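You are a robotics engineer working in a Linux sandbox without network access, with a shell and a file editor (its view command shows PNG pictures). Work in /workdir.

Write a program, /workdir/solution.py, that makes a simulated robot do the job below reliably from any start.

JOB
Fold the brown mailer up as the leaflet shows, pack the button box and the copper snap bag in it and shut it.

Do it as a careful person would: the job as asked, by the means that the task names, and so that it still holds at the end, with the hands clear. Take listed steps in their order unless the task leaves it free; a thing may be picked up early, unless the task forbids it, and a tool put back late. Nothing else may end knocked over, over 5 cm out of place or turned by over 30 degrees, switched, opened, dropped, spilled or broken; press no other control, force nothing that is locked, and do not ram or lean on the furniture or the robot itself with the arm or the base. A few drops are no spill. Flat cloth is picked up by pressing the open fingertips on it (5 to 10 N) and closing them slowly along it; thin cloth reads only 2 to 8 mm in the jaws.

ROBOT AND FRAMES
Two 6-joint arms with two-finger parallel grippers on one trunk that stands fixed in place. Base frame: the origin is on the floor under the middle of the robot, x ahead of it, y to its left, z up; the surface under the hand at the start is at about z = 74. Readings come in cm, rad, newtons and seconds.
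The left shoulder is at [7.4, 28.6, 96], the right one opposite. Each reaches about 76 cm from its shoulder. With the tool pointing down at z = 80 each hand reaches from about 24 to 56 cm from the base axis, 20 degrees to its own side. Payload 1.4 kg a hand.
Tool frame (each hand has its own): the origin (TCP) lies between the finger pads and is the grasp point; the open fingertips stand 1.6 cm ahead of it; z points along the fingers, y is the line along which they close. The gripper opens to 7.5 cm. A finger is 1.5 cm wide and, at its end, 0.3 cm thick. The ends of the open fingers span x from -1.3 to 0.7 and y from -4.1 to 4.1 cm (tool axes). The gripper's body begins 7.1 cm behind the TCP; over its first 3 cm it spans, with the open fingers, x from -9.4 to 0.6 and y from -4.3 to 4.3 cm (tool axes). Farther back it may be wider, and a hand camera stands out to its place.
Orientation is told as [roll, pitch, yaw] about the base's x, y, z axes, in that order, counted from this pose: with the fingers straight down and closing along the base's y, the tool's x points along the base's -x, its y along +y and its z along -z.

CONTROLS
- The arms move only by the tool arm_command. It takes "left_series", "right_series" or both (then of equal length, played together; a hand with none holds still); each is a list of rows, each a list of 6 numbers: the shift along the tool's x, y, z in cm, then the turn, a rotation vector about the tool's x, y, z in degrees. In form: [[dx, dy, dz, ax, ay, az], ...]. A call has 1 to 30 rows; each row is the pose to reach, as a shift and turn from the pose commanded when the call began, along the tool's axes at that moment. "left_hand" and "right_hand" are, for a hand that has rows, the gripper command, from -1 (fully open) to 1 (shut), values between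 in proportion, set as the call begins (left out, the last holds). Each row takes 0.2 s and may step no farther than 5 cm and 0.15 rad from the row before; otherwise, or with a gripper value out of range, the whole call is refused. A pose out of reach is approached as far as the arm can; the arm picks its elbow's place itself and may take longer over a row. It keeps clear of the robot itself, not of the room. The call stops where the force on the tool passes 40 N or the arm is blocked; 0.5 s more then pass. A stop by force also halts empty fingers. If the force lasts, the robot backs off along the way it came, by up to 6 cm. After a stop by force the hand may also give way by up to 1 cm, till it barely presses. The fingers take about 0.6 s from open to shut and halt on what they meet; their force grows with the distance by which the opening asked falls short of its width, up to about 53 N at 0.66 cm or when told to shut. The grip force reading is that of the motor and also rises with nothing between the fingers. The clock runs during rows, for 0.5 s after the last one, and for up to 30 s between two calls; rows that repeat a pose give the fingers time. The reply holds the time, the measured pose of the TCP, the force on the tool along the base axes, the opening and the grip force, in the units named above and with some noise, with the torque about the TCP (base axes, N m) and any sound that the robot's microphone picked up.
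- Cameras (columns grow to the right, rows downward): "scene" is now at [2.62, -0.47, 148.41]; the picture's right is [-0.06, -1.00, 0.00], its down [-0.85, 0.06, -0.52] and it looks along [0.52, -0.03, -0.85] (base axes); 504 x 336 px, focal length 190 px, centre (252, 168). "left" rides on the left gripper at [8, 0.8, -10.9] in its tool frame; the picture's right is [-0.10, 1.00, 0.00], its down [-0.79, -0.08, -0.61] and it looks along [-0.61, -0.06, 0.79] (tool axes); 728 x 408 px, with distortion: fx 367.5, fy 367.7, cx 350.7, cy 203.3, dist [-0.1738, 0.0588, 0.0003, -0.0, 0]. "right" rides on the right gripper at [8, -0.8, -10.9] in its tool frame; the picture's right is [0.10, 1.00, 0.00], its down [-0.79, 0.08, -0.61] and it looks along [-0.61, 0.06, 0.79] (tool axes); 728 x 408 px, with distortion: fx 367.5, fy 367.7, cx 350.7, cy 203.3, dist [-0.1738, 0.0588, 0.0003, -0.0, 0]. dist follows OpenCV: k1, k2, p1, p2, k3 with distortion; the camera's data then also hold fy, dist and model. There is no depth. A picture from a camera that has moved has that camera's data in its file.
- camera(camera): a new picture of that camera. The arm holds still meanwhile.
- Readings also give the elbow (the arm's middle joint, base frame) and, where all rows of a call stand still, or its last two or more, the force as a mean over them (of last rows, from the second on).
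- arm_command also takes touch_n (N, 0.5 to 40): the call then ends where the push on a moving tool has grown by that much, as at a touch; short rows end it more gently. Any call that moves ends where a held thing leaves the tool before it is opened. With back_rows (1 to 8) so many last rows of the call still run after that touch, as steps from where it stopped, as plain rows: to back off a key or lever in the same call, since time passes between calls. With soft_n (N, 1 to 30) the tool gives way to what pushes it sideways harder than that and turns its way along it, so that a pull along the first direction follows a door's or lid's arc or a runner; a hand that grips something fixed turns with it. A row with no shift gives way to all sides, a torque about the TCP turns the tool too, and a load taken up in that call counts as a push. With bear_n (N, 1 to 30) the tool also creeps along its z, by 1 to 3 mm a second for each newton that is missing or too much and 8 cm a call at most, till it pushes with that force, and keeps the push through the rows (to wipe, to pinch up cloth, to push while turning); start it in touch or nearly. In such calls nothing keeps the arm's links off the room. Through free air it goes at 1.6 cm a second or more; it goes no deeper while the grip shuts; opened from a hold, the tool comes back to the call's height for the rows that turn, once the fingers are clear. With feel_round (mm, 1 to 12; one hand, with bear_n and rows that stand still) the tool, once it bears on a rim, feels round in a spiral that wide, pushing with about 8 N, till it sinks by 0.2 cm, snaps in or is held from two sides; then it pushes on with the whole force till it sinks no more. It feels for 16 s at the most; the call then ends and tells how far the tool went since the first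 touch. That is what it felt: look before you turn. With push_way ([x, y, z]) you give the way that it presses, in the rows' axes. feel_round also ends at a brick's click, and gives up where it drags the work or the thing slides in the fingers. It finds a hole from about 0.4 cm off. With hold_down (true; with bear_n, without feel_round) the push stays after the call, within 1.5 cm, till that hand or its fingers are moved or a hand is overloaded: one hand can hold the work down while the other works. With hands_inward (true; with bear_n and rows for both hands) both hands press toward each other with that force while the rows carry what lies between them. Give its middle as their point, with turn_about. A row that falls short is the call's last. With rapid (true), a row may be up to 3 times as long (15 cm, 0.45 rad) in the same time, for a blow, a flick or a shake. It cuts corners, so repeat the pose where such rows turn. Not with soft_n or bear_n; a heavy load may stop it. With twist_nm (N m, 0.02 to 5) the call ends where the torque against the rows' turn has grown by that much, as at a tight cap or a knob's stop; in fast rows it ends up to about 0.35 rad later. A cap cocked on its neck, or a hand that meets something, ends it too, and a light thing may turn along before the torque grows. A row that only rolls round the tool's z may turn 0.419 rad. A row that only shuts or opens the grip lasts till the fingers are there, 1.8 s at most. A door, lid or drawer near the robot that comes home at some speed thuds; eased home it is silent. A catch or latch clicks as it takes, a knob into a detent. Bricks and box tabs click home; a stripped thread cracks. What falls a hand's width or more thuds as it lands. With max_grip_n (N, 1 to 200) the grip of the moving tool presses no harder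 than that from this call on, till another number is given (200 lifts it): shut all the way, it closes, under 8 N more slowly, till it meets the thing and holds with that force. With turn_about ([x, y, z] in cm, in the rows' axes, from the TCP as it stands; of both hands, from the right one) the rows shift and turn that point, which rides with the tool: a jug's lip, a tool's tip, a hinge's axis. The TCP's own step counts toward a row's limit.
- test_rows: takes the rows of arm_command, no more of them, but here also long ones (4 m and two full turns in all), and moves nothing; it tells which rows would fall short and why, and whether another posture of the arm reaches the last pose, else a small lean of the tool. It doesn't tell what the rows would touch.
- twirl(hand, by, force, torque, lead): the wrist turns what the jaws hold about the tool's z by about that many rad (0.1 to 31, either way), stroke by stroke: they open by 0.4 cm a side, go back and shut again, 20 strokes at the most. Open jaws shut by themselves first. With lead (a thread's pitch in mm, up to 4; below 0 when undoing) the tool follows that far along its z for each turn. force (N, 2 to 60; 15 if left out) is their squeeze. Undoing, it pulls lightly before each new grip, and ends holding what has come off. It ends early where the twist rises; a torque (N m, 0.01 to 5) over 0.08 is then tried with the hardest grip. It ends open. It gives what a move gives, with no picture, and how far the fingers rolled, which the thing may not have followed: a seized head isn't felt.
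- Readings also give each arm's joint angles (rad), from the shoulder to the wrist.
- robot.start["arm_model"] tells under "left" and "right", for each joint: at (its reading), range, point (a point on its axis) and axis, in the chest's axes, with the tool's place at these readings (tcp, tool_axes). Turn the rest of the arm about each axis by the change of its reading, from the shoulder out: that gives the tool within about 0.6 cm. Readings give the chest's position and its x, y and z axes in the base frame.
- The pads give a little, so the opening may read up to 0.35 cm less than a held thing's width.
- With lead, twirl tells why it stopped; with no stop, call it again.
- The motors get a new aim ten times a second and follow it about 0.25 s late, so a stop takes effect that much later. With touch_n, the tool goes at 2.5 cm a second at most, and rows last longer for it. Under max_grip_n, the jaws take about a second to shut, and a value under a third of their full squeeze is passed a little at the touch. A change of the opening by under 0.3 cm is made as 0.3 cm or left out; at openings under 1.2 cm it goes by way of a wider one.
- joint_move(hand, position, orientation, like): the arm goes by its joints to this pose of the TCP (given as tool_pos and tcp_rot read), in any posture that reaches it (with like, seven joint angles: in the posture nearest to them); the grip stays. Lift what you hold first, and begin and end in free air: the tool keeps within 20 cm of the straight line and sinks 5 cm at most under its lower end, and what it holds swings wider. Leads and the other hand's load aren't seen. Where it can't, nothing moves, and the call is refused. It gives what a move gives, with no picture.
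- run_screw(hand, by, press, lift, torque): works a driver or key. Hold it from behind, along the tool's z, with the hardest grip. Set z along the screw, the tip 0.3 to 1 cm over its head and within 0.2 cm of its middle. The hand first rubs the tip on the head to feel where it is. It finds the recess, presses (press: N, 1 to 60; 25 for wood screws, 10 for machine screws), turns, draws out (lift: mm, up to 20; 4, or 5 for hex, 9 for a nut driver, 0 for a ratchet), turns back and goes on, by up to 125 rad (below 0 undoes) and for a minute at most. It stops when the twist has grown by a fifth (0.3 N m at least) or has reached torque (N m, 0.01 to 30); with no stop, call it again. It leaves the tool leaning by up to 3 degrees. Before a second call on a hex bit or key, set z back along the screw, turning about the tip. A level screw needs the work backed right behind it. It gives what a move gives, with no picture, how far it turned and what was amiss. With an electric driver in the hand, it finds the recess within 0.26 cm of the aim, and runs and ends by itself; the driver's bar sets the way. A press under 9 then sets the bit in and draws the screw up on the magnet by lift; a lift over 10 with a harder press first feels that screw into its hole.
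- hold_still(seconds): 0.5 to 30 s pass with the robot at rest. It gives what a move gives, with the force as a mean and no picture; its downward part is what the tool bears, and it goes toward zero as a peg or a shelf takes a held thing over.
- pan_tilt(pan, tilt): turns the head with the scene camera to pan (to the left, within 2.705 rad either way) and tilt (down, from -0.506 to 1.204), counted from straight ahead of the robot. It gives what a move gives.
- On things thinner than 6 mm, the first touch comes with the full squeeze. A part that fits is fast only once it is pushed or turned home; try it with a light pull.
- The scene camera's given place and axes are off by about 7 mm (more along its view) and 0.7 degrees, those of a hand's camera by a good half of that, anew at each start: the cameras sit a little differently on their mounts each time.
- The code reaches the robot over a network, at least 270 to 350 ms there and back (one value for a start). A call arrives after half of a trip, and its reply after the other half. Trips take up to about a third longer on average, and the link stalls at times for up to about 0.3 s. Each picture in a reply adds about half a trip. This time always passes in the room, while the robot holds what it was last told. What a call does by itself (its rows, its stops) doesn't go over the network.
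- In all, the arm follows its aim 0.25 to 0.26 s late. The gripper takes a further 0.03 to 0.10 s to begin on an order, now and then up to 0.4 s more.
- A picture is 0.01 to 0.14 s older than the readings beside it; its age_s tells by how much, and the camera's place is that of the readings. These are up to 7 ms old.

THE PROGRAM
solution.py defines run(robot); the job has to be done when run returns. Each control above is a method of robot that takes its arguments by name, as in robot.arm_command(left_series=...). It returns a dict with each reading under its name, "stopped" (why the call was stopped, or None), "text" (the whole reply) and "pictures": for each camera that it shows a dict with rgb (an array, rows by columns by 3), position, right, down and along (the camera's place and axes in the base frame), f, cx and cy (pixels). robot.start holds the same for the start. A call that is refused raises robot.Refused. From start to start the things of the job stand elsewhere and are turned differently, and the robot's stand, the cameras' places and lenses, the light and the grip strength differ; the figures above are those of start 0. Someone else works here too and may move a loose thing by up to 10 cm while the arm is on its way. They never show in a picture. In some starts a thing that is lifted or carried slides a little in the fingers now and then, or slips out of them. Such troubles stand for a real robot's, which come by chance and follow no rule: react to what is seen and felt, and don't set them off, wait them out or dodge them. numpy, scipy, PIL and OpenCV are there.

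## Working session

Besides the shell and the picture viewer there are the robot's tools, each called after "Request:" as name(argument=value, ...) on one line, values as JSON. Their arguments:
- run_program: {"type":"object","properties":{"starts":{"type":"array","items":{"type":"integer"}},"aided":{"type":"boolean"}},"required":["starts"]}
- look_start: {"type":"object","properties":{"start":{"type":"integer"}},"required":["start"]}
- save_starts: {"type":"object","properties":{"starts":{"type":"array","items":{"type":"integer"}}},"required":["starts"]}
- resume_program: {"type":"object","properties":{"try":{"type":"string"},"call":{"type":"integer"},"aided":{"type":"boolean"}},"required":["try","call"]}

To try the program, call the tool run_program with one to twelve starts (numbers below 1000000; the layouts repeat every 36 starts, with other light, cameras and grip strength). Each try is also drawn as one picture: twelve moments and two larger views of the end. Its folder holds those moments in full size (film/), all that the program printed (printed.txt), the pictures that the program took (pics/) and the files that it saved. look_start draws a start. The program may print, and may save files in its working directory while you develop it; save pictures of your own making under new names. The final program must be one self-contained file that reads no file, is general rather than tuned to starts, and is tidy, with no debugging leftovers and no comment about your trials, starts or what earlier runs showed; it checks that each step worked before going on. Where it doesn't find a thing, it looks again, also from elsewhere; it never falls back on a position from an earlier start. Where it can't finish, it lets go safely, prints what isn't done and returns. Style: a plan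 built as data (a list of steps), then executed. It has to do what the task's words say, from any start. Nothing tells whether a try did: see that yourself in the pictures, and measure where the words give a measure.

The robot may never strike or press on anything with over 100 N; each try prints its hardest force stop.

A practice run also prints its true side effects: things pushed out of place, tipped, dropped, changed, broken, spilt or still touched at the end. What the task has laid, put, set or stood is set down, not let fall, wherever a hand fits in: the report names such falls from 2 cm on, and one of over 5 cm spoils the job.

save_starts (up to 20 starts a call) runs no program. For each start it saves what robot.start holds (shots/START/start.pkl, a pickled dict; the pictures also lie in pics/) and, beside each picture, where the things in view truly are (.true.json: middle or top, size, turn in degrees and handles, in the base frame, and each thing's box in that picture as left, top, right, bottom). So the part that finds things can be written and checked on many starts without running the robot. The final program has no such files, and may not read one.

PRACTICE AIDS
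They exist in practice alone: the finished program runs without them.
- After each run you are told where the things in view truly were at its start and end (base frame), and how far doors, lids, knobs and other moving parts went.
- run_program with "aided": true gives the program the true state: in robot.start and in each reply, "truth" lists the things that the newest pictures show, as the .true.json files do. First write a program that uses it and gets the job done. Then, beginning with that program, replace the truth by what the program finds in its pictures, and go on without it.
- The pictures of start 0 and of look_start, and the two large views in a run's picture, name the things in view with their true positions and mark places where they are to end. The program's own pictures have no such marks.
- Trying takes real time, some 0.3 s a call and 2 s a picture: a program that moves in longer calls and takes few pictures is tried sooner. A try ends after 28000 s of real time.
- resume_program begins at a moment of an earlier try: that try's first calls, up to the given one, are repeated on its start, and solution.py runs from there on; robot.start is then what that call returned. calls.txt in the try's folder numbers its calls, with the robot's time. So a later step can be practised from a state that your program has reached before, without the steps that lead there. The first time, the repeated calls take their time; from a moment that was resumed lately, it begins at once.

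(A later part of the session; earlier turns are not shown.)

```bash
cd /workdir; cat src/a_geom.py src/b_arm.py
```

```text
"""Fold a roll-end mailer from its flat blank, pack two things in it and shut it.

Lengths are in cm, angles in degrees (joint angles in rad), forces in N.  The mailer's frame has its
origin on the table under the middle of the bottom, u along the front wall and v towards the lid.
The arms are soft, so every move is an Aim: a true tool pose and the wrench to be exerted there.
"""
import contextlib
import itertools
import re
from collections import namedtuple

import cv2
import numpy as np
from scipy.linalg import block_diag
from scipy.ndimage import distance_transform_edt, gaussian_filter, map_coordinates
from scipy.spatial import cKDTree
from scipy.spatial.transform import Rotation

TABLE = 74.0
HANDS = ('left', 'right')
SIDE = {'left': -1, 'right': 1}
OTHER = {'left': 'right', 'right': 'left'}
X, Y, UP = np.eye(3)


class Trouble(Exception):
    """A move or a check went wrong."""


# ---------------------------------------------------------------------------------------- geometry

def sind(a):
    return np.sin(np.radians(a))


def cosd(a):
    return np.cos(np.radians(a))


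def wrap(a):
    return (a + 180) % 360 - 180


def unit(v):
    return np.asarray(v, float) / np.linalg.norm(v)


def cross(a, b):
    return np.array([a[1] * b[2] - a[2] * b[1], a[2] * b[0] - a[0] * b[2], a[0] * b[1] - a[1] * b[0]])


def polar(a):
    return np.array([cosd(a), sind(a)])


def rot(axis, a):
    x, y, z = unit(axis)
    K = np.array([[0, -z, y], [z, 0, -x], [-y, x, 0]])
    return np.eye(3) + sind(a) * K + (1 - cosd(a)) * K @ K


def pose(point, R=np.eye(3)):
    T = np.eye(4)
    T[:3, :3], T[:3, 3] = R, point
    return T


def on_table(x, y, yaw):
    return pose([x, y, TABLE], rot(UP, yaw))


def about(point, axis, a):
    """Turn by a about a line."""
    R = rot(axis, a)
    return pose(point - R @ point, R)


def inverse(T):
    return pose(-T[:3, :3].T @ T[:3, 3], T[:3, :3].T)


def apply(T, points):
    return np.asarray(points, float) @ T[:3, :3].T + T[:3, 3]


def frame(z, x):
    """Axes with this z and with x as near to the given x as can be."""
    z = unit(z)
    x = unit(x - z * np.dot(x, z))
    return np.column_stack([x, cross(z, x), z])


def twist(v):
    return pose(v[:3], Rotation.from_rotvec(v[3:6], degrees=True).as_matrix())


def untwist(T):
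    return np.r_[T[:3, 3], Rotation.from_matrix(T[:3, :3]).as_rotvec(degrees=True)]


def yaw_of(T):
    return np.degrees(np.arctan2(T[1, 0], T[0, 0]))


def inside(polygon, points):
    a, b = polygon[None], np.roll(polygon, -1, 0)[None]
    x, y = points[:, :1], points[:, 1:2]
    crossing = a[..., 0] + (y - a[..., 1]) * (b[..., 0] - a[..., 0]) / (b[..., 1] - a[..., 1] + 1e-12)
    return (((a[..., 1] > y) != (b[..., 1] > y)) & (x < crossing)).sum(1) % 2 == 1


def grid(*axes):
    return np.stack(np.meshgrid(*axes, indexing='ij'), -1).reshape(-1, len(axes))


# ----------------------------------------------------------------------------------------- the arm

TOOL_DOWN = np.diag([-1., 1., -1.])
UPPER_ARM, FOREARM, ELBOW_BEND, WRIST_LINK = 26.4, 25.224, 0.2402, 7.4
WRIST_TO_TCP = np.array([4.4, 0, 16.63])
FINGERTIP = 1.6
JOINT_RANGE = np.array([[-2.583, 2.583], [-1.536, 2.059], [0.25, 3.054],
                        [-1.536, 1.536], [-1.536, 1.536], [-2.059, 2.059]])
STIFFNESS = np.array([1.3, 1.3, 1.3, 0.19, 0.19, 0.18])     # N m a degree, in the motors' control
SAG = np.array([0, 0.04, 0.03, 0.7, 0.65, 0])               # degrees a N m, unseen by the readings
PLAY = np.array([0.17, 0.04, 0, 0.02, 0.07, 0.05])          # degrees, unseen by the readings
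FRICTION = np.array([0.29, 0.82, 0.55, 0.45, 0.38, 0.47])   # degrees by which a moving joint trails


def arm_base(hand):
    return np.array([6., -30. * SIDE[hand], 96.])


def chain(hand, q):
    """Points on the six joint axes, the axes and the tool's pose."""
    ahead = np.array([np.cos(q[0]), np.sin(q[0]), 0])
    across = np.array([-ahead[1], ahead[0], 0])
    upper, fore, link = (np.sin(a) * ahead + np.cos(a) * UP
                         for a in (q[1], q[1] + q[2] - ELBOW_BEND, q[1] + q[2] + q[3]))
    points = np.cumsum([arm_base(hand), 2 * ahead, UPPER_ARM * upper, FOREARM * fore,
                        WRIST_LINK * link, 0 * UP], axis=0)
    z = link * np.cos(q[4]) + across * np.sin(q[4])
    x0 = cross(across, link)
    x = x0 * np.cos(q[5]) + cross(z, x0) * np.sin(q[5])
    R = np.column_stack([x, cross(z, x), z])
    return points, np.array([UP, across, across, across, -x0, z]), pose(points[4] + R @ WRIST_TO_TCP, R)


def forward(hand, q):
    return chain(hand, q)[2]


def joints_for(hand, T):
    """Joint angles for a tool pose, and by how many degrees they keep from their limits."""
    x, z = T[:3, 0], T[:3, 2]
    wrist = T[:3, 3] - T[:3, :3] @ WRIST_TO_TCP - arm_base(hand)
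    yaw = np.arctan2(wrist[1], wrist[0])
    ahead = np.array([np.cos(yaw), np.sin(yaw), 0])
    across = np.array([-ahead[1], ahead[0], 0])
    link = unit(z - across * (z @ across))
    out, up = (wrist - WRIST_LINK * link) @ ahead - 2, (wrist - WRIST_LINK * link)[2]
    span = np.hypot(out, up)
    bend = np.arccos(np.clip((span**2 - UPPER_ARM**2 - FOREARM**2) / (2 * UPPER_ARM * FOREARM), -1, 1))
    shoulder = np.arctan2(out, up) - np.arctan2(FOREARM * np.sin(bend), UPPER_ARM + FOREARM * np.cos(bend))
    pitch = np.arctan2(link @ ahead, link[2]) % (2 * np.pi) - shoulder - bend - ELBOW_BEND
    x0 = cross(across, link)
    q = np.array([yaw, shoulder, bend + ELBOW_BEND, pitch, np.arcsin(np.clip(z @ across, -1, 1)),
                  np.arctan2(cross(x0, x) @ z, x0 @ x)])
    margin = np.degrees(np.minimum(q - JOINT_RANGE[:, 0], JOINT_RANGE[:, 1] - q)).min()
    return q, min(margin, 8 * (UPPER_ARM + FOREARM - span))


def joint_torques(hand, q, wrench):
    """N m at the joints for a wrench (N, N cm) at the TCP."""
    points, axes, T = chain(hand, q)
    return (np.cross(axes, T[:3, 3] - points) @ wrench[:3] + axes @ wrench[3:]) / 100


def weight_torques(hand, q):
    points, axes, T = chain(hand, q)
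    middles = np.array([points[0], points[1:3].mean(0), points[2:4].mean(0), points[3:5].mean(0),
                        points[4], apply(T, [-3, 0, -10])])
    masses = np.array([0, 1.2, 1.0, 0.4, 0.4, 0.8])
    beyond = np.cumsum(masses[::-1])[::-1, None]
    levers = np.cumsum((masses[:, None] * middles)[::-1], axis=0)[::-1] - beyond * points
    return 0.0981 * (levers[:, 0] * axes[:, 1] - levers[:, 1] * axes[:, 0])


def true_pose(hand, q, way, errors):
    """Where the tool truly is at these readings; errors: six joint offsets and a twist of the stand."""
    bent = q + np.radians(errors[:6] + SAG * weight_torques(hand, q) - PLAY * way)
    return pose([35, 0, TABLE]) @ twist(errors[6:12]) @ pose([-35, 0, -TABLE]) @ forward(hand, bent)


def joint_path(hand, start, end, step):
    a, b = joints_for(hand, start)[0], joints_for(hand, end)[0]
    count = int(np.abs(b - a).max() / step) + 1
    return [forward(hand, a + (b - a) * k / count) for k in range(1, count)] + [end]


def rod(a, b, radius, rings):
    a, b = np.asarray(a, float), np.asarray(b, float)
    R = frame(b - a, np.eye(3)[np.abs(b - a).argmin()])
    ring = radius * polar(np.arange(0, 360, 36)).T @ R[:, :2].T
    return np.vstack([a + (b - a) * t + ring for t in np.linspace(0, 1, rings)])


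FINGER = np.array([(x, y, FINGERTIP - d) for d in np.linspace(0, 8.1, 8)
                   for x in np.linspace(0.7, -0.65 - 0.87 * d, 2 + int(d / 1.5))
                   for y in (0, np.interp(d, [0, 4.5, 7.5], [0.3, 1.2, 2.5]))])
RAIL = grid(np.linspace(-9.4, 0.6, 6), np.linspace(-4.3, 4.3, 5), [-7.1, -9.3])
GRIPPER_MOTOR = rod([-4.4, 0, -10], [-4.4, 0, -19.5], 3, 5)
CAMERA_ARM = np.vstack([rod([-1, 0, -12.6], [7, 0, -12.4], 0.7, 4), rod([8, 0, -11], [9.4, 0, -12.9], 1.8, 2)])
TOOL_CORNERS = np.array([(x, s * y, z) for s in (1, -1) for x, y, z in
                         ((0, 4, 1.6), (0.7, 6.2, -6), (-7.5, 6.2, -6), (-9.4, 4.3, -8), (10.5, 2.6, -11.5))])


def arm_parts(hand, T, gap):
    """Points on the skin of an arm: one array for each convex part, the two fingers first."""
    points, axes, _ = chain(hand, joints_for(hand, T)[0])
    tool = [(FINGER + [0, gap / 2, 0]) * [1, s, 1] for s in (1, -1)]
    tool += [RAIL, GRIPPER_MOTOR, CAMERA_ARM - [0, 0.8 * SIDE[hand], 0]]
    return [apply(T, part) for part in tool] + [
        rod(points[4] + 4 * axes[4], points[4] + 9.5 * axes[4], 3, 3),
        rod(points[3] - 3.5 * axes[3], points[3] + 3.5 * axes[3], 3.2, 3),
        rod(points[3], points[2], 3.5, 8), rod(points[2], points[1], 4.5, 4)]


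def arm_points(hand, T, gap):
    return np.vstack(arm_parts(hand, T, gap))


def reach_margin(hand, T):
    """How far, in degrees or the like, a pose keeps from the joints' limits and from the trunk."""
    corners, wrist = apply(T, TOOL_CORNERS), apply(T, -WRIST_TO_TCP)
    trunk = min(np.maximum(corners[:, 0] - 16.7, corners[:, 2] - 87).min(), wrist[0] - 21)
    return min(joints_for(hand, T)[1], 5 * trunk)


class Aim:
    """A true tool pose, and the wrench (N, N cm about the TCP) that the tool is to exert there."""
    __array_ufunc__ = None

    def __init__(self, T, wrench=np.zeros(6)):
        self.T, self.wrench = T, wrench

    def __rmatmul__(self, M):
        return Aim(M @ self.T, (self.wrench.reshape(2, 3) @ M[:3, :3].T).ravel())

    def back(self, distance):
        """The same pose drawn back along the fingers, in free air."""
        return Aim(self.T @ pose([0, 0, -distance]))

    def up(self, height):
        return Aim(pose(height * UP) @ self.T)

    def steps_to(self, end, shift, turn):
        move = untwist(inverse(self.T) @ end.T)
        length = np.linalg.norm(move[:3]) + np.linalg.norm(end.wrench[:3] - self.wrench[:3]) / 4
        return max(1, int(np.ceil(max(length / shift, np.linalg.norm(move[3:]) / turn) - 1e-6)))

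    def towards(self, end, count):
        move = untwist(inverse(self.T) @ end.T)
        return [Aim(self.T @ twist(move * k), self.wrench * (1 - k) + end.wrench * k)
                for k in np.arange(1, count + 1) / count]


def in_step(starts, paths, shift, turn):
    """Short steps along the hands' paths, as many for one hand as for the other."""
    steps = {hand: [starts[hand]] for hand in paths}
    for k in range(max(map(len, paths.values()))):
        ends = {hand: path[min(k, len(path) - 1)] for hand, path in paths.items()}
        count = max(steps[hand][-1].steps_to(end, shift, turn) for hand, end in ends.items())
        for hand, end in ends.items():
            steps[hand] += steps[hand][-1].towards(end, count)
    return {hand: path[1:] for hand, path in steps.items()}


def tip_aim(point, z, x, offset=0., force=(0, 0, 0)):
    """Aim that brings the fingertip which lies at offset along the tool's y to a point."""
    R = frame(z, x)
    lever = R @ [0, offset, FINGERTIP]
    return Aim(pose(point - lever, R), np.r_[force, cross(lever, force)])


def tip_on(point, z, x, force=(0, 0, 0)):
    """Aim that sets the lowest corner of the shut fingers on a level surface."""
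    R = frame(z, x)
    return tip_aim(point + UP * (0.65 * abs(R[2, 0]) + 0.17 * abs(R[2, 1])), z, x, 0, force)


def sighting(hand, target, lean, pitch, roll, distance):
    """Aim from which a hand's camera sees a point just above the fingers."""
    R = rot(X, SIDE[hand] * lean) @ rot(Y, -pitch) @ TOOL_DOWN @ rot(UP, SIDE[hand] * roll)
    return Aim(pose(target - R @ (distance * np.array([-sind(24), 0, cosd(24)]) + [8, 0, -10.9]), R))


PARKED = {hand: Aim(pose([27, -38 * s, 97], rot(UP, -20 * s) @ rot(Y, -20) @ TOOL_DOWN))
          for hand, s in SIDE.items()}
RAISED = {hand: Aim(pose([30, -58 * s, 112], rot(UP, -50 * s) @ rot(Y, -50) @ TOOL_DOWN)) for hand, s in SIDE.items()}
```

```bash
cd /workdir; cat src/c_mailer.py src/d_hands.py src/g_job.py
```

```text
# -------------------------------------------------------------------------------------- the mailer

CARD = 0.3
HALF_LENGTH, HALF_WIDTH = 8.83, 5.17
FRONT_EDGE, LID_CREASE, TUCK_CREASE, TUCK_EDGE = 11.21, 11.27, 21.2, 26.75
EAR_CREASE, WING_CREASE = 8.47, 7.73
LID_HINGE = np.array([0, 5.2, 6.25])
LID_DEPTH = TUCK_CREASE - LID_CREASE


def arc(u, v, radius, start, end):
    return [tuple([u, v] + radius * polar(a)) for a in np.linspace(start, end, 5)]


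def make_panels():
    """Name: parent, a point on the crease, the way across the crease, outline on the flat blank."""
    panels = {
        'bottom': (None, (0, 0), (0, 1), [(-8.83, -5.17), (8.83, -5.17), (8.83, 5.17), (-8.83, 5.17)]),
        'front': ('bottom', (0, -5.17), (0, -1), [(-8.5, -5.17), (-8.5, -11.21), *arc(0, -11.21, 1.12, 180, 0),
                                                  (8.5, -11.21), (8.5, -5.17)]),
        'back': ('bottom', (0, 5.17), (0, 1), [(-8.5, 5.17), (8.5, 5.17), (8.5, 11.3), (-8.5, 11.3)]),
        'lid': ('back', (0, 11.27), (0, 1), [(-7.73, 11.27), (7.73, 11.27), (7.73, 21.2), (-7.73, 21.2)]),
        'tuck': ('lid', (0, 21.2), (0, 1), [(7.29, 21.2), *arc(5.09, 24.55, 2.2, 0, 90),
                                            *arc(-5.09, 24.55, 2.2, 90, 180), (-7.29, 21.2)])}
    paired = {
        'outer': ('bottom', [(8.83, -5.33), (14.93, -5.33), (14.93, 5.33), (8.83, 5.33)]),
        'top': ('outer', [(14.93, -5.33), (15.6, -5.33), (15.6, 5.33), (14.93, 5.33)]),
        'inner': ('top', [(15.6, -4.94), (21.59, -4.65), (21.59, 4.65), (15.6, 4.94)]),
        'back ear': ('back', [(8.47, 5.6), (12.9, 5.6), (13.25, 5.95), (13.25, 9.6), (10.7, 11.02), (8.47, 11.19)]),
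        'front ear': ('front', [(8.47, -11.09), (10.7, -10.94), (13.23, -9.5), (13.23, -5.92), (12.9, -5.57),
                                (8.47, -5.57)]),
        'wing': ('lid', [(7.73, 11.6), (8.7, 11.8), (9.6, 12.15), (10.5, 12.8), (11.3, 13.6), (12.2, 14.77),
                         (12.95, 16.0), (12.95, 18.97), (7.73, 20.83)])}
    for hand, s in SIDE.items():
        for name, (parent, outline) in paired.items():
            parent = f'{hand} {parent}' if parent in paired else parent
            panels[f'{hand} {name}'] = (parent, (s * outline[0][0], 0), (s, 0), [(s * u, v) for u, v in outline][::s])
    return panels


PANELS = make_panels()
NAMES = list(PANELS)
PARENT = [-1] + [NAMES.index(PANELS[name][0]) for name in NAMES[1:]]
CARRIES = np.linalg.inv(np.eye(len(NAMES)) - np.equal.outer(range(len(NAMES)), PARENT)) > 0.5
CREASE_POINT = np.array([[*p[1], 0.] for p in PANELS.values()])
CREASE_AXIS = np.array([[p[2][1], -p[2][0], 0.] for p in PANELS.values()])
OUTLINES = [np.array(p[3]) for p in PANELS.values()]


def panel_frames(folds):
    """Frames that take points of the flat blank to the folded mailer; folds: name -> angle."""
    frames = [pose([0, 0, CARD / 2])]
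    for i in range(1, len(NAMES)):
        frames.append(frames[PARENT[i]] @ about(CREASE_POINT[i], CREASE_AXIS[i], folds.get(NAMES[i], 0)))
    return np.array(frames)


def place_points(frames, owners, points):
    return np.einsum('nij,nj->ni', frames[owners, :3, :3], points) + frames[owners, :3, 3]


def make_skin():
    points = grid(np.arange(-21.5, 22, 0.6), np.arange(-11.1, 27, 0.6), [0.])
    found = [np.flatnonzero(inside(outline, points)) for outline in OUTLINES]
    return np.repeat(np.arange(len(NAMES)), [len(k) for k in found]), points[np.concatenate(found)]


SKIN_OWNER, SKIN = make_skin()


def mailer_points(M, folds):
    return apply(M, place_points(panel_frames(folds), SKIN_OWNER, SKIN))




# --------------------------------------------------------------------------------------- the hands

class Hands:
    """Leads the two tools along Aims, given what is known of the errors in their readings."""

    def __init__(self, robot):
        self.robot, self.reply, self.clicks, self.adrift = robot, robot.start, 0, set()
        self.errors = {hand: np.zeros(12) for hand in HANDS}
        self.way = {hand: np.zeros(6) for hand in HANDS}
        self.command = {hand: self.read(hand) for hand in HANDS}
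        self.goal = {hand: Aim(self.true(hand)) for hand in HANDS}

    def call(self, control, **arguments):
        try:
            reply = getattr(self.robot, control)(**arguments)
        except self.robot.Refused as refusal:
            raise Trouble(f'{control} was refused: {refusal}')
        if 'left_tool_pos' in reply:
            self.reply = reply
        self.clicks += 'click' in reply['text']
        return reply

    def wait(self, seconds):
        self.call('hold_still', seconds=seconds)

    def gap(self, hand):
        return self.reply[f'{hand}_finger_gap']

    def read(self, hand):
        R = Rotation.from_euler('xyz', self.reply[f'{hand}_tcp_rot']).as_matrix() @ TOOL_DOWN
        return pose(self.reply[f'{hand}_tool_pos'], R)

    def true(self, hand):
        q = joints_for(hand, self.read(hand))[0]
        lag = np.degrees(joints_for(hand, self.command[hand])[0] - q)
        load = STIFFNESS * (lag - np.clip(lag, -FRICTION, FRICTION))
        return true_pose(hand, q - np.radians(SAG * load), self.way[hand], self.errors[hand])

    def joints(self, hand, aim):
        """Joint angles to ask for, so that the tool comes to the aim and exerts its wrench."""
        T = aim.T
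        for _ in range(3):
            T = T @ inverse(true_pose(hand, joints_for(hand, T)[0], 0, self.errors[hand])) @ aim.T
        q = joints_for(hand, T)[0]
        return q + np.radians((1 / STIFFNESS + SAG) * joint_torques(hand, q, aim.wrench))

    def swing_to(self, hand, T):
        """Go by the robot's own joint move, which needs no knowledge of the last command."""
        turn = Rotation.from_matrix(T[:3, :3] @ TOOL_DOWN).as_euler('xyz')
        self.call('joint_move', hand=hand, position=T[:3, 3].tolist(), orientation=turn.tolist())
        self.command[hand] = T
        self.goal[hand] = Aim(self.true(hand))
        self.adrift.discard(hand)

    def move(self, paths, gaps=None, shift=1.5, turn=5.7, **options):
        """Go through the Aims of one hand or both; False if a held thing left the tool on the way."""
        commands = {}
        for hand, aims in in_step(self.goal, paths, shift, turn).items():
            last, commands[hand] = self.joints(hand, self.goal[hand]), []
            for aim in aims:
                q = self.joints(hand, aim)
                self.way[hand], last = np.clip(self.way[hand] + np.degrees(q - last) / 0.15, -1, 1), q
                q = np.clip(q + np.radians((FRICTION + PLAY) * self.way[hand]), *(JOINT_RANGE + [0.01, -0.01]).T)
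                commands[hand].append(Aim(forward(hand, q)))
            self.goal[hand] = aims[-1]
        options.update({f'{hand}_hand': float(np.clip(1 - gap / 3.75, -1, 1)) for hand, gap in (gaps or {}).items()})
        stop = self.play(commands, options)
        if stop:
            self.goal = {hand: Aim(self.true(hand)) for hand in HANDS}
        if stop and 'held thing' not in stop:
            raise Trouble(stop)
        return not stop

    def play(self, rows, options):
        """Send commanded poses, and go on after a jolt or two; gives the reason if it had to stop."""
        jolts = 0
        while any(rows.values()):
            rows = in_step({hand: Aim(T) for hand, T in self.command.items()}, rows, 4.9, 8.5)
            series = {f'{hand}_series': [untwist(inverse(self.command[hand]) @ row.T).tolist() for row in path[:30]]
                      for hand, path in rows.items()}
            reply = self.call('arm_command', **series, **options)
            stop = reply['stopped']
            self.adrift |= {hand for hand in rows if f'{hand} hand out of reach' in reply['text']}
            if not stop:
                self.command.update({hand: path[:30][-1].T for hand, path in rows.items()})
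                rows = {hand: path[30:] for hand, path in rows.items()}
                if max(map(float, re.findall(r'short by ([\d.]+) cm', reply['text'])), default=0) > 2.5:
                    self.command.update({hand: self.read(hand) for hand in self.adrift})
                    return 'a pose was out of reach'
                continue
            row, jolts = re.search(r'row (\d+)', stop), jolts + 1
            rows = {hand: rows[hand][int(row[1]) - 1:] if row and hand in rows else [Aim(T)]
                    for hand, T in self.command.items()}
            self.command = {hand: self.read(hand) for hand in HANDS}
            if jolts > 2 or not row or 'force' not in stop:
                return stop
            back = in_step({hand: Aim(T) for hand, T in self.command.items()},
                           {hand: path[:1] for hand, path in rows.items()}, 1.2, 3)
            rows = {hand: back[hand] + path[1:] for hand, path in rows.items()}


# ------------------------------------------------------------------------------ looking and moving

LOOKOUT = {hand: sighting(hand, np.array([43, 0, 79]), 25, 10, -50, 45) for hand in HANDS}
LID_LOOKOUT = {hand: sighting(hand, np.array([45, 0, 85]), 45, 20, -20, 38) for hand in HANDS}
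CALIBRATION_VIEWS = [(25, 10, -50, 45), (20, 0, -110, 34), (20, 20, -30, 34), (55, 20, 30, 34), (40, 0, 30, 26)]
BLANK_MIDDLE = np.array([0, 6, 0])


class Room:
    """The table: its near edge, how far it is clear ahead, and where other things stand on it."""

    def __init__(self, view, own_points):
        self.sheet = sheet = Sheet([50, 0], np.array([35, 75]), 1)
        x, y, _ = sheet.points.T.reshape(3, *sheet.shape)
        hue, free = view.lay(sheet, gaussian_filter(view.hue, 1), view.free)
        own = (cKDTree(own_points[:, :2]).query(sheet.points[:, :2])[0] < 3).reshape(sheet.shape)
        known = (free > 0.5) & ~own
        wood, other = (known & (sign * (np.abs(hue - view.table_hue) - limit) > 0) for sign, limit in ((-1, 0.11), (1, 0.16)))
        share = lambda part, axis: (wood & part).sum(axis) / ((known & part).sum(axis) + 1)
        self.edge = x[np.argmax(share(np.abs(y) < 40, 1) > 0.6), 0] + 1
        ends = y[0, share((x > self.edge) & (x < self.edge + 35), 0) > 0.5]
        table = (x > self.edge) & (y > ends.min(initial=0)) & (y < ends.max(initial=0))
        clutter = table & other
        self.far = x[((clutter & (np.abs(y) < 25)).sum(1) > 8) & (x[:, 0] > self.edge + 25), 0].min(initial=85)
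        self.space = distance_transform_edt(np.pad(table & ~clutter & (free > 0.5), 1))[1:-1, 1:-1]
        self.obstacles = np.vstack([sheet.points[clutter.ravel()] + h * UP for h in range(1, 14, 3)])

    def margin(self, points):
        """How far points keep from the table's edges and from other things."""
        return map_coordinates(self.space, (points[:, :2] - self.sheet.corner).T, order=1)


class Job:
    """What is known of the mailer, the things and the room, and ways to move among them."""

    def __init__(self, robot):
        self.hands = Hands(robot)
        self.eyes = Eyes(self.hands)
        self.items, self.room, self.load, self.pressed = make_items(), None, None, False

    @property
    def M(self):
        return on_table(*self.eyes.state[STAND])

    @property
    def folds(self):
        return dict(zip(NAMES[1:], self.eyes.state[FOLDS]))

    def height(self, hand):
        """Of the fingertips over the table."""
        return apply(self.hands.true(hand), FINGERTIP * UP)[2] - TABLE

    def obstacles(self, without=None):
        things = [item.points(item.T) for item in self.items if item.T is not None and item is not without]
        return np.vstack([mailer_points(self.M, self.folds), self.room.obstacles, *things])

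    def route(self, hand, aim, gap, others):
        """The simplest way through the air that keeps clear of everything, else the clearest."""
        start, tree = self.hands.goal[hand], cKDTree(others)
        load = self.load.points(self.load.in_hand) if self.load and self.load.hand == hand else np.zeros((0, 3))

        def clearance(T):
            points = np.vstack([arm_points(hand, T, gap), apply(T, load)])
            return min(tree.query(points, distance_upper_bound=4)[0].min(), points[:, 2].min() - TABLE,
                       reach_margin(hand, T) + 3)

        ends = [(end.T[:3, 3], clearance(end.T)) for end in (start, aim)]
        wanted = lambda T: min(3, *(there + 0.25 * np.linalg.norm(T[:3, 3] - at) for at, there in ends)) - 0.4
        halfway = (joints_for(hand, start.T)[0] + joints_for(hand, aim.T)[0]) / 2
        detours = [Aim(forward(hand, halfway + q)) for q in np.random.default_rng(0).normal(0, 0.35, (40, 6))]
        best = -np.inf, [aim.T]
        for vias in ([], [aim.up(8)], [start.up(8)], [start.up(8), aim.up(8)], [start.back(8), aim.back(8)],
                     [start.up(16), aim.up(16)], [LOOKOUT[hand]], [start.up(8), LOOKOUT[hand], aim.up(8)],
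                     *([via, aim.up(6)] for via in detours), *([start.back(6), via, aim.back(6)] for via in detours)):
            if all(reach_margin(hand, via.T) > 0 for via in vias):
                stops = [start, *vias, aim]
                path = [T for a, b in zip(stops, stops[1:]) for T in joint_path(hand, a.T, b.T, 0.09)]
                slacks = list(itertools.takewhile(lambda s: s > best[0], (clearance(T) - wanted(T) for T in path)))
                if len(slacks) == len(path):
                    best = min(slacks), path
                if best[0] > (0 if len(vias) < 2 else -0.5):
                    break
        self.slack = best[0]
        return [Aim(T) for T in best[1]]

    def fly(self, aims, gaps=None):
        """Go through free air to Aims in the base frame."""
        paths, hands = {}, self.hands
        for hand, aim in aims.items():
            other = OTHER[hand]
            others = [self.obstacles(self.load), arm_points(other, aims.get(other, hands.goal[other]).T, 4)]
            paths[hand] = self.route(hand, aim, (gaps or {}).get(hand, hands.gap(hand)), np.vstack(others))
        hands.move(paths, gaps, 4.6, 8)
        for hand in aims:
            if hand in hands.adrift or np.linalg.norm((hands.read(hand) - hands.command[hand])[:3, 3]) > 2.5:
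                with contextlib.suppress(Trouble):
                    hands.swing_to(hand, hands.command[hand])

    def to(self, hand, aim, gap):
        """Fly to an Aim in the mailer's frame."""
        self.fly({hand: self.M @ aim}, {hand: gap})

    def both(self, paths, gaps=None, **options):
        """Go through Aims in the mailer's frame, to their end even if the card leaves the fingers."""
        paths = {hand: [self.M @ aim for aim in path] for hand, path in paths.items()}
        if not self.hands.move(paths, gaps, **options):
            self.hands.move({hand: path[-1:] for hand, path in paths.items()}, gaps, **options)

    def do(self, hand, path, gap=None, **options):
        self.both({hand: path}, None if gap is None else {hand: gap}, **options)

    def let_go(self):
        """Set down what is carried, ease the fingers and draw back each hand that is near something."""
        hands, tree = self.hands, cKDTree(self.obstacles())
        for hand in HANDS:
            here = Aim(hands.true(hand))
            if self.load and self.load.hand == hand:
                here = here.up(min(0, TABLE + 2 - here.T[2, 3]))
                self.load.T, self.load = None, None
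            if min(tree.query(here.T[:3, 3])[0], here.T[2, 3] - TABLE) < 5:
                gap = {hand: min(7.5, hands.gap(hand) + 2)}
                for path, gaps in (([here], None), ([here] * 3, gap), ([here.back(4), here.back(6).up(4)], None)):
                    with contextlib.suppress(Trouble):
                        hands.move({hand: path}, gaps, max_grip_n=200 if gaps else 30)

    def find_blank(self):
        """Look for the flat blank with the head, and again with the head and the arms turned elsewhere."""
        for aims, pan, tilt in ((PARKED, 0., 1.), (PARKED, 0.15, 0.9), (RAISED, -0.15, 1.1), (RAISED, 0., 1.)):
            for hand in HANDS:
                self.hands.swing_to(hand, aims[hand].T)
            self.hands.call('pan_tilt', pan=pan, tilt=tilt)
            self.eyes = Eyes(self.hands)
            view = self.eyes.take('scene')
            if self.eyes.find_blank(view):
                return view
        raise Trouble('the blank is not to be seen')

    def survey(self):
        """Find the blank, the things and the free table, and learn the errors of the arms and cameras."""
        for _ in range(3):
            view = self.find_blank()
            own = [item.points(item.T) for item in self.items if item.find(view)]
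            self.room = Room(view, np.vstack([mailer_points(self.M, {}), *own]))
            middle, learnt = np.clip(apply(self.M, BLANK_MIDDLE), [41, -8, 0], [48, 8, TABLE]), []
            for sight in CALIBRATION_VIEWS:
                self.fly({hand: sighting(hand, middle - 2 * SIDE[hand] * Y, *sight) for hand in HANDS})
                learnt.append([self.eyes.calibrate(self.eyes.take(hand)) for hand in HANDS])
            before = self.M
            if np.sum(learnt, axis=0).min() >= 3 and self.try_look({}) and self.lies_at(before, 1, 3):
                return
        raise Trouble('the blank was not made out from near, or did not lie still')

    def lies_at(self, goal, shift, turn):
        off = inverse(goal) @ self.M
        return np.linalg.norm(off[:2, 3]) < shift and abs(yaw_of(off)) < turn

    def try_look(self, changes):
        """See where the mailer is now and how far its folds have gone; False if it is not made out."""
        at_lid = 'lid' in changes or any('wing' in name for name in changes) or self.folds['right wing'] > 30
        for aims in (LID_LOOKOUT, LOOKOUT)[::1 if at_lid else -1]:
            self.fly(aims)
            if max(map(self.hands.gap, HANDS)) > 1:
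                self.hands.move({hand: [aims[hand]] * 2 for hand in HANDS}, dict.fromkeys(HANDS, 0))
            views = [self.eyes.take(camera) for camera in ('scene', *HANDS)]
            if self.eyes.track(views, changes):
                for item in self.items:
                    if item.T is None and self.folds['left outer'] > ROLLED and not item.packed:
                        item.packed = item.lies_in(self.M, views[0])
                return True
        return False

    def look(self, changes):
        if not self.try_look(changes):
            raise Trouble('the mailer is not to be made out')

    def view_beside_mailer(self, camera):
        view = self.eyes.take(camera)
        corners = place_points(state_frames(self.eyes.state), CORNER_OWNER, CORNERS)
        view.hide([corners[CORNER_OWNER == i] for i in range(len(NAMES))], 3)
        return view

    def find(self, item):
        """Look for a thing with the head, the arms out of its way in turn, and then with the hands."""
        for aims, cameras in ((PARKED, ['scene']), (LOOKOUT, ['scene', *HANDS]), (RAISED, ['scene'])):
            self.fly(aims)
            if any(item.find(self.view_beside_mailer(camera)) for camera in cameras):
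                return
        raise Trouble(f'the {item.name} is not to be seen')
```

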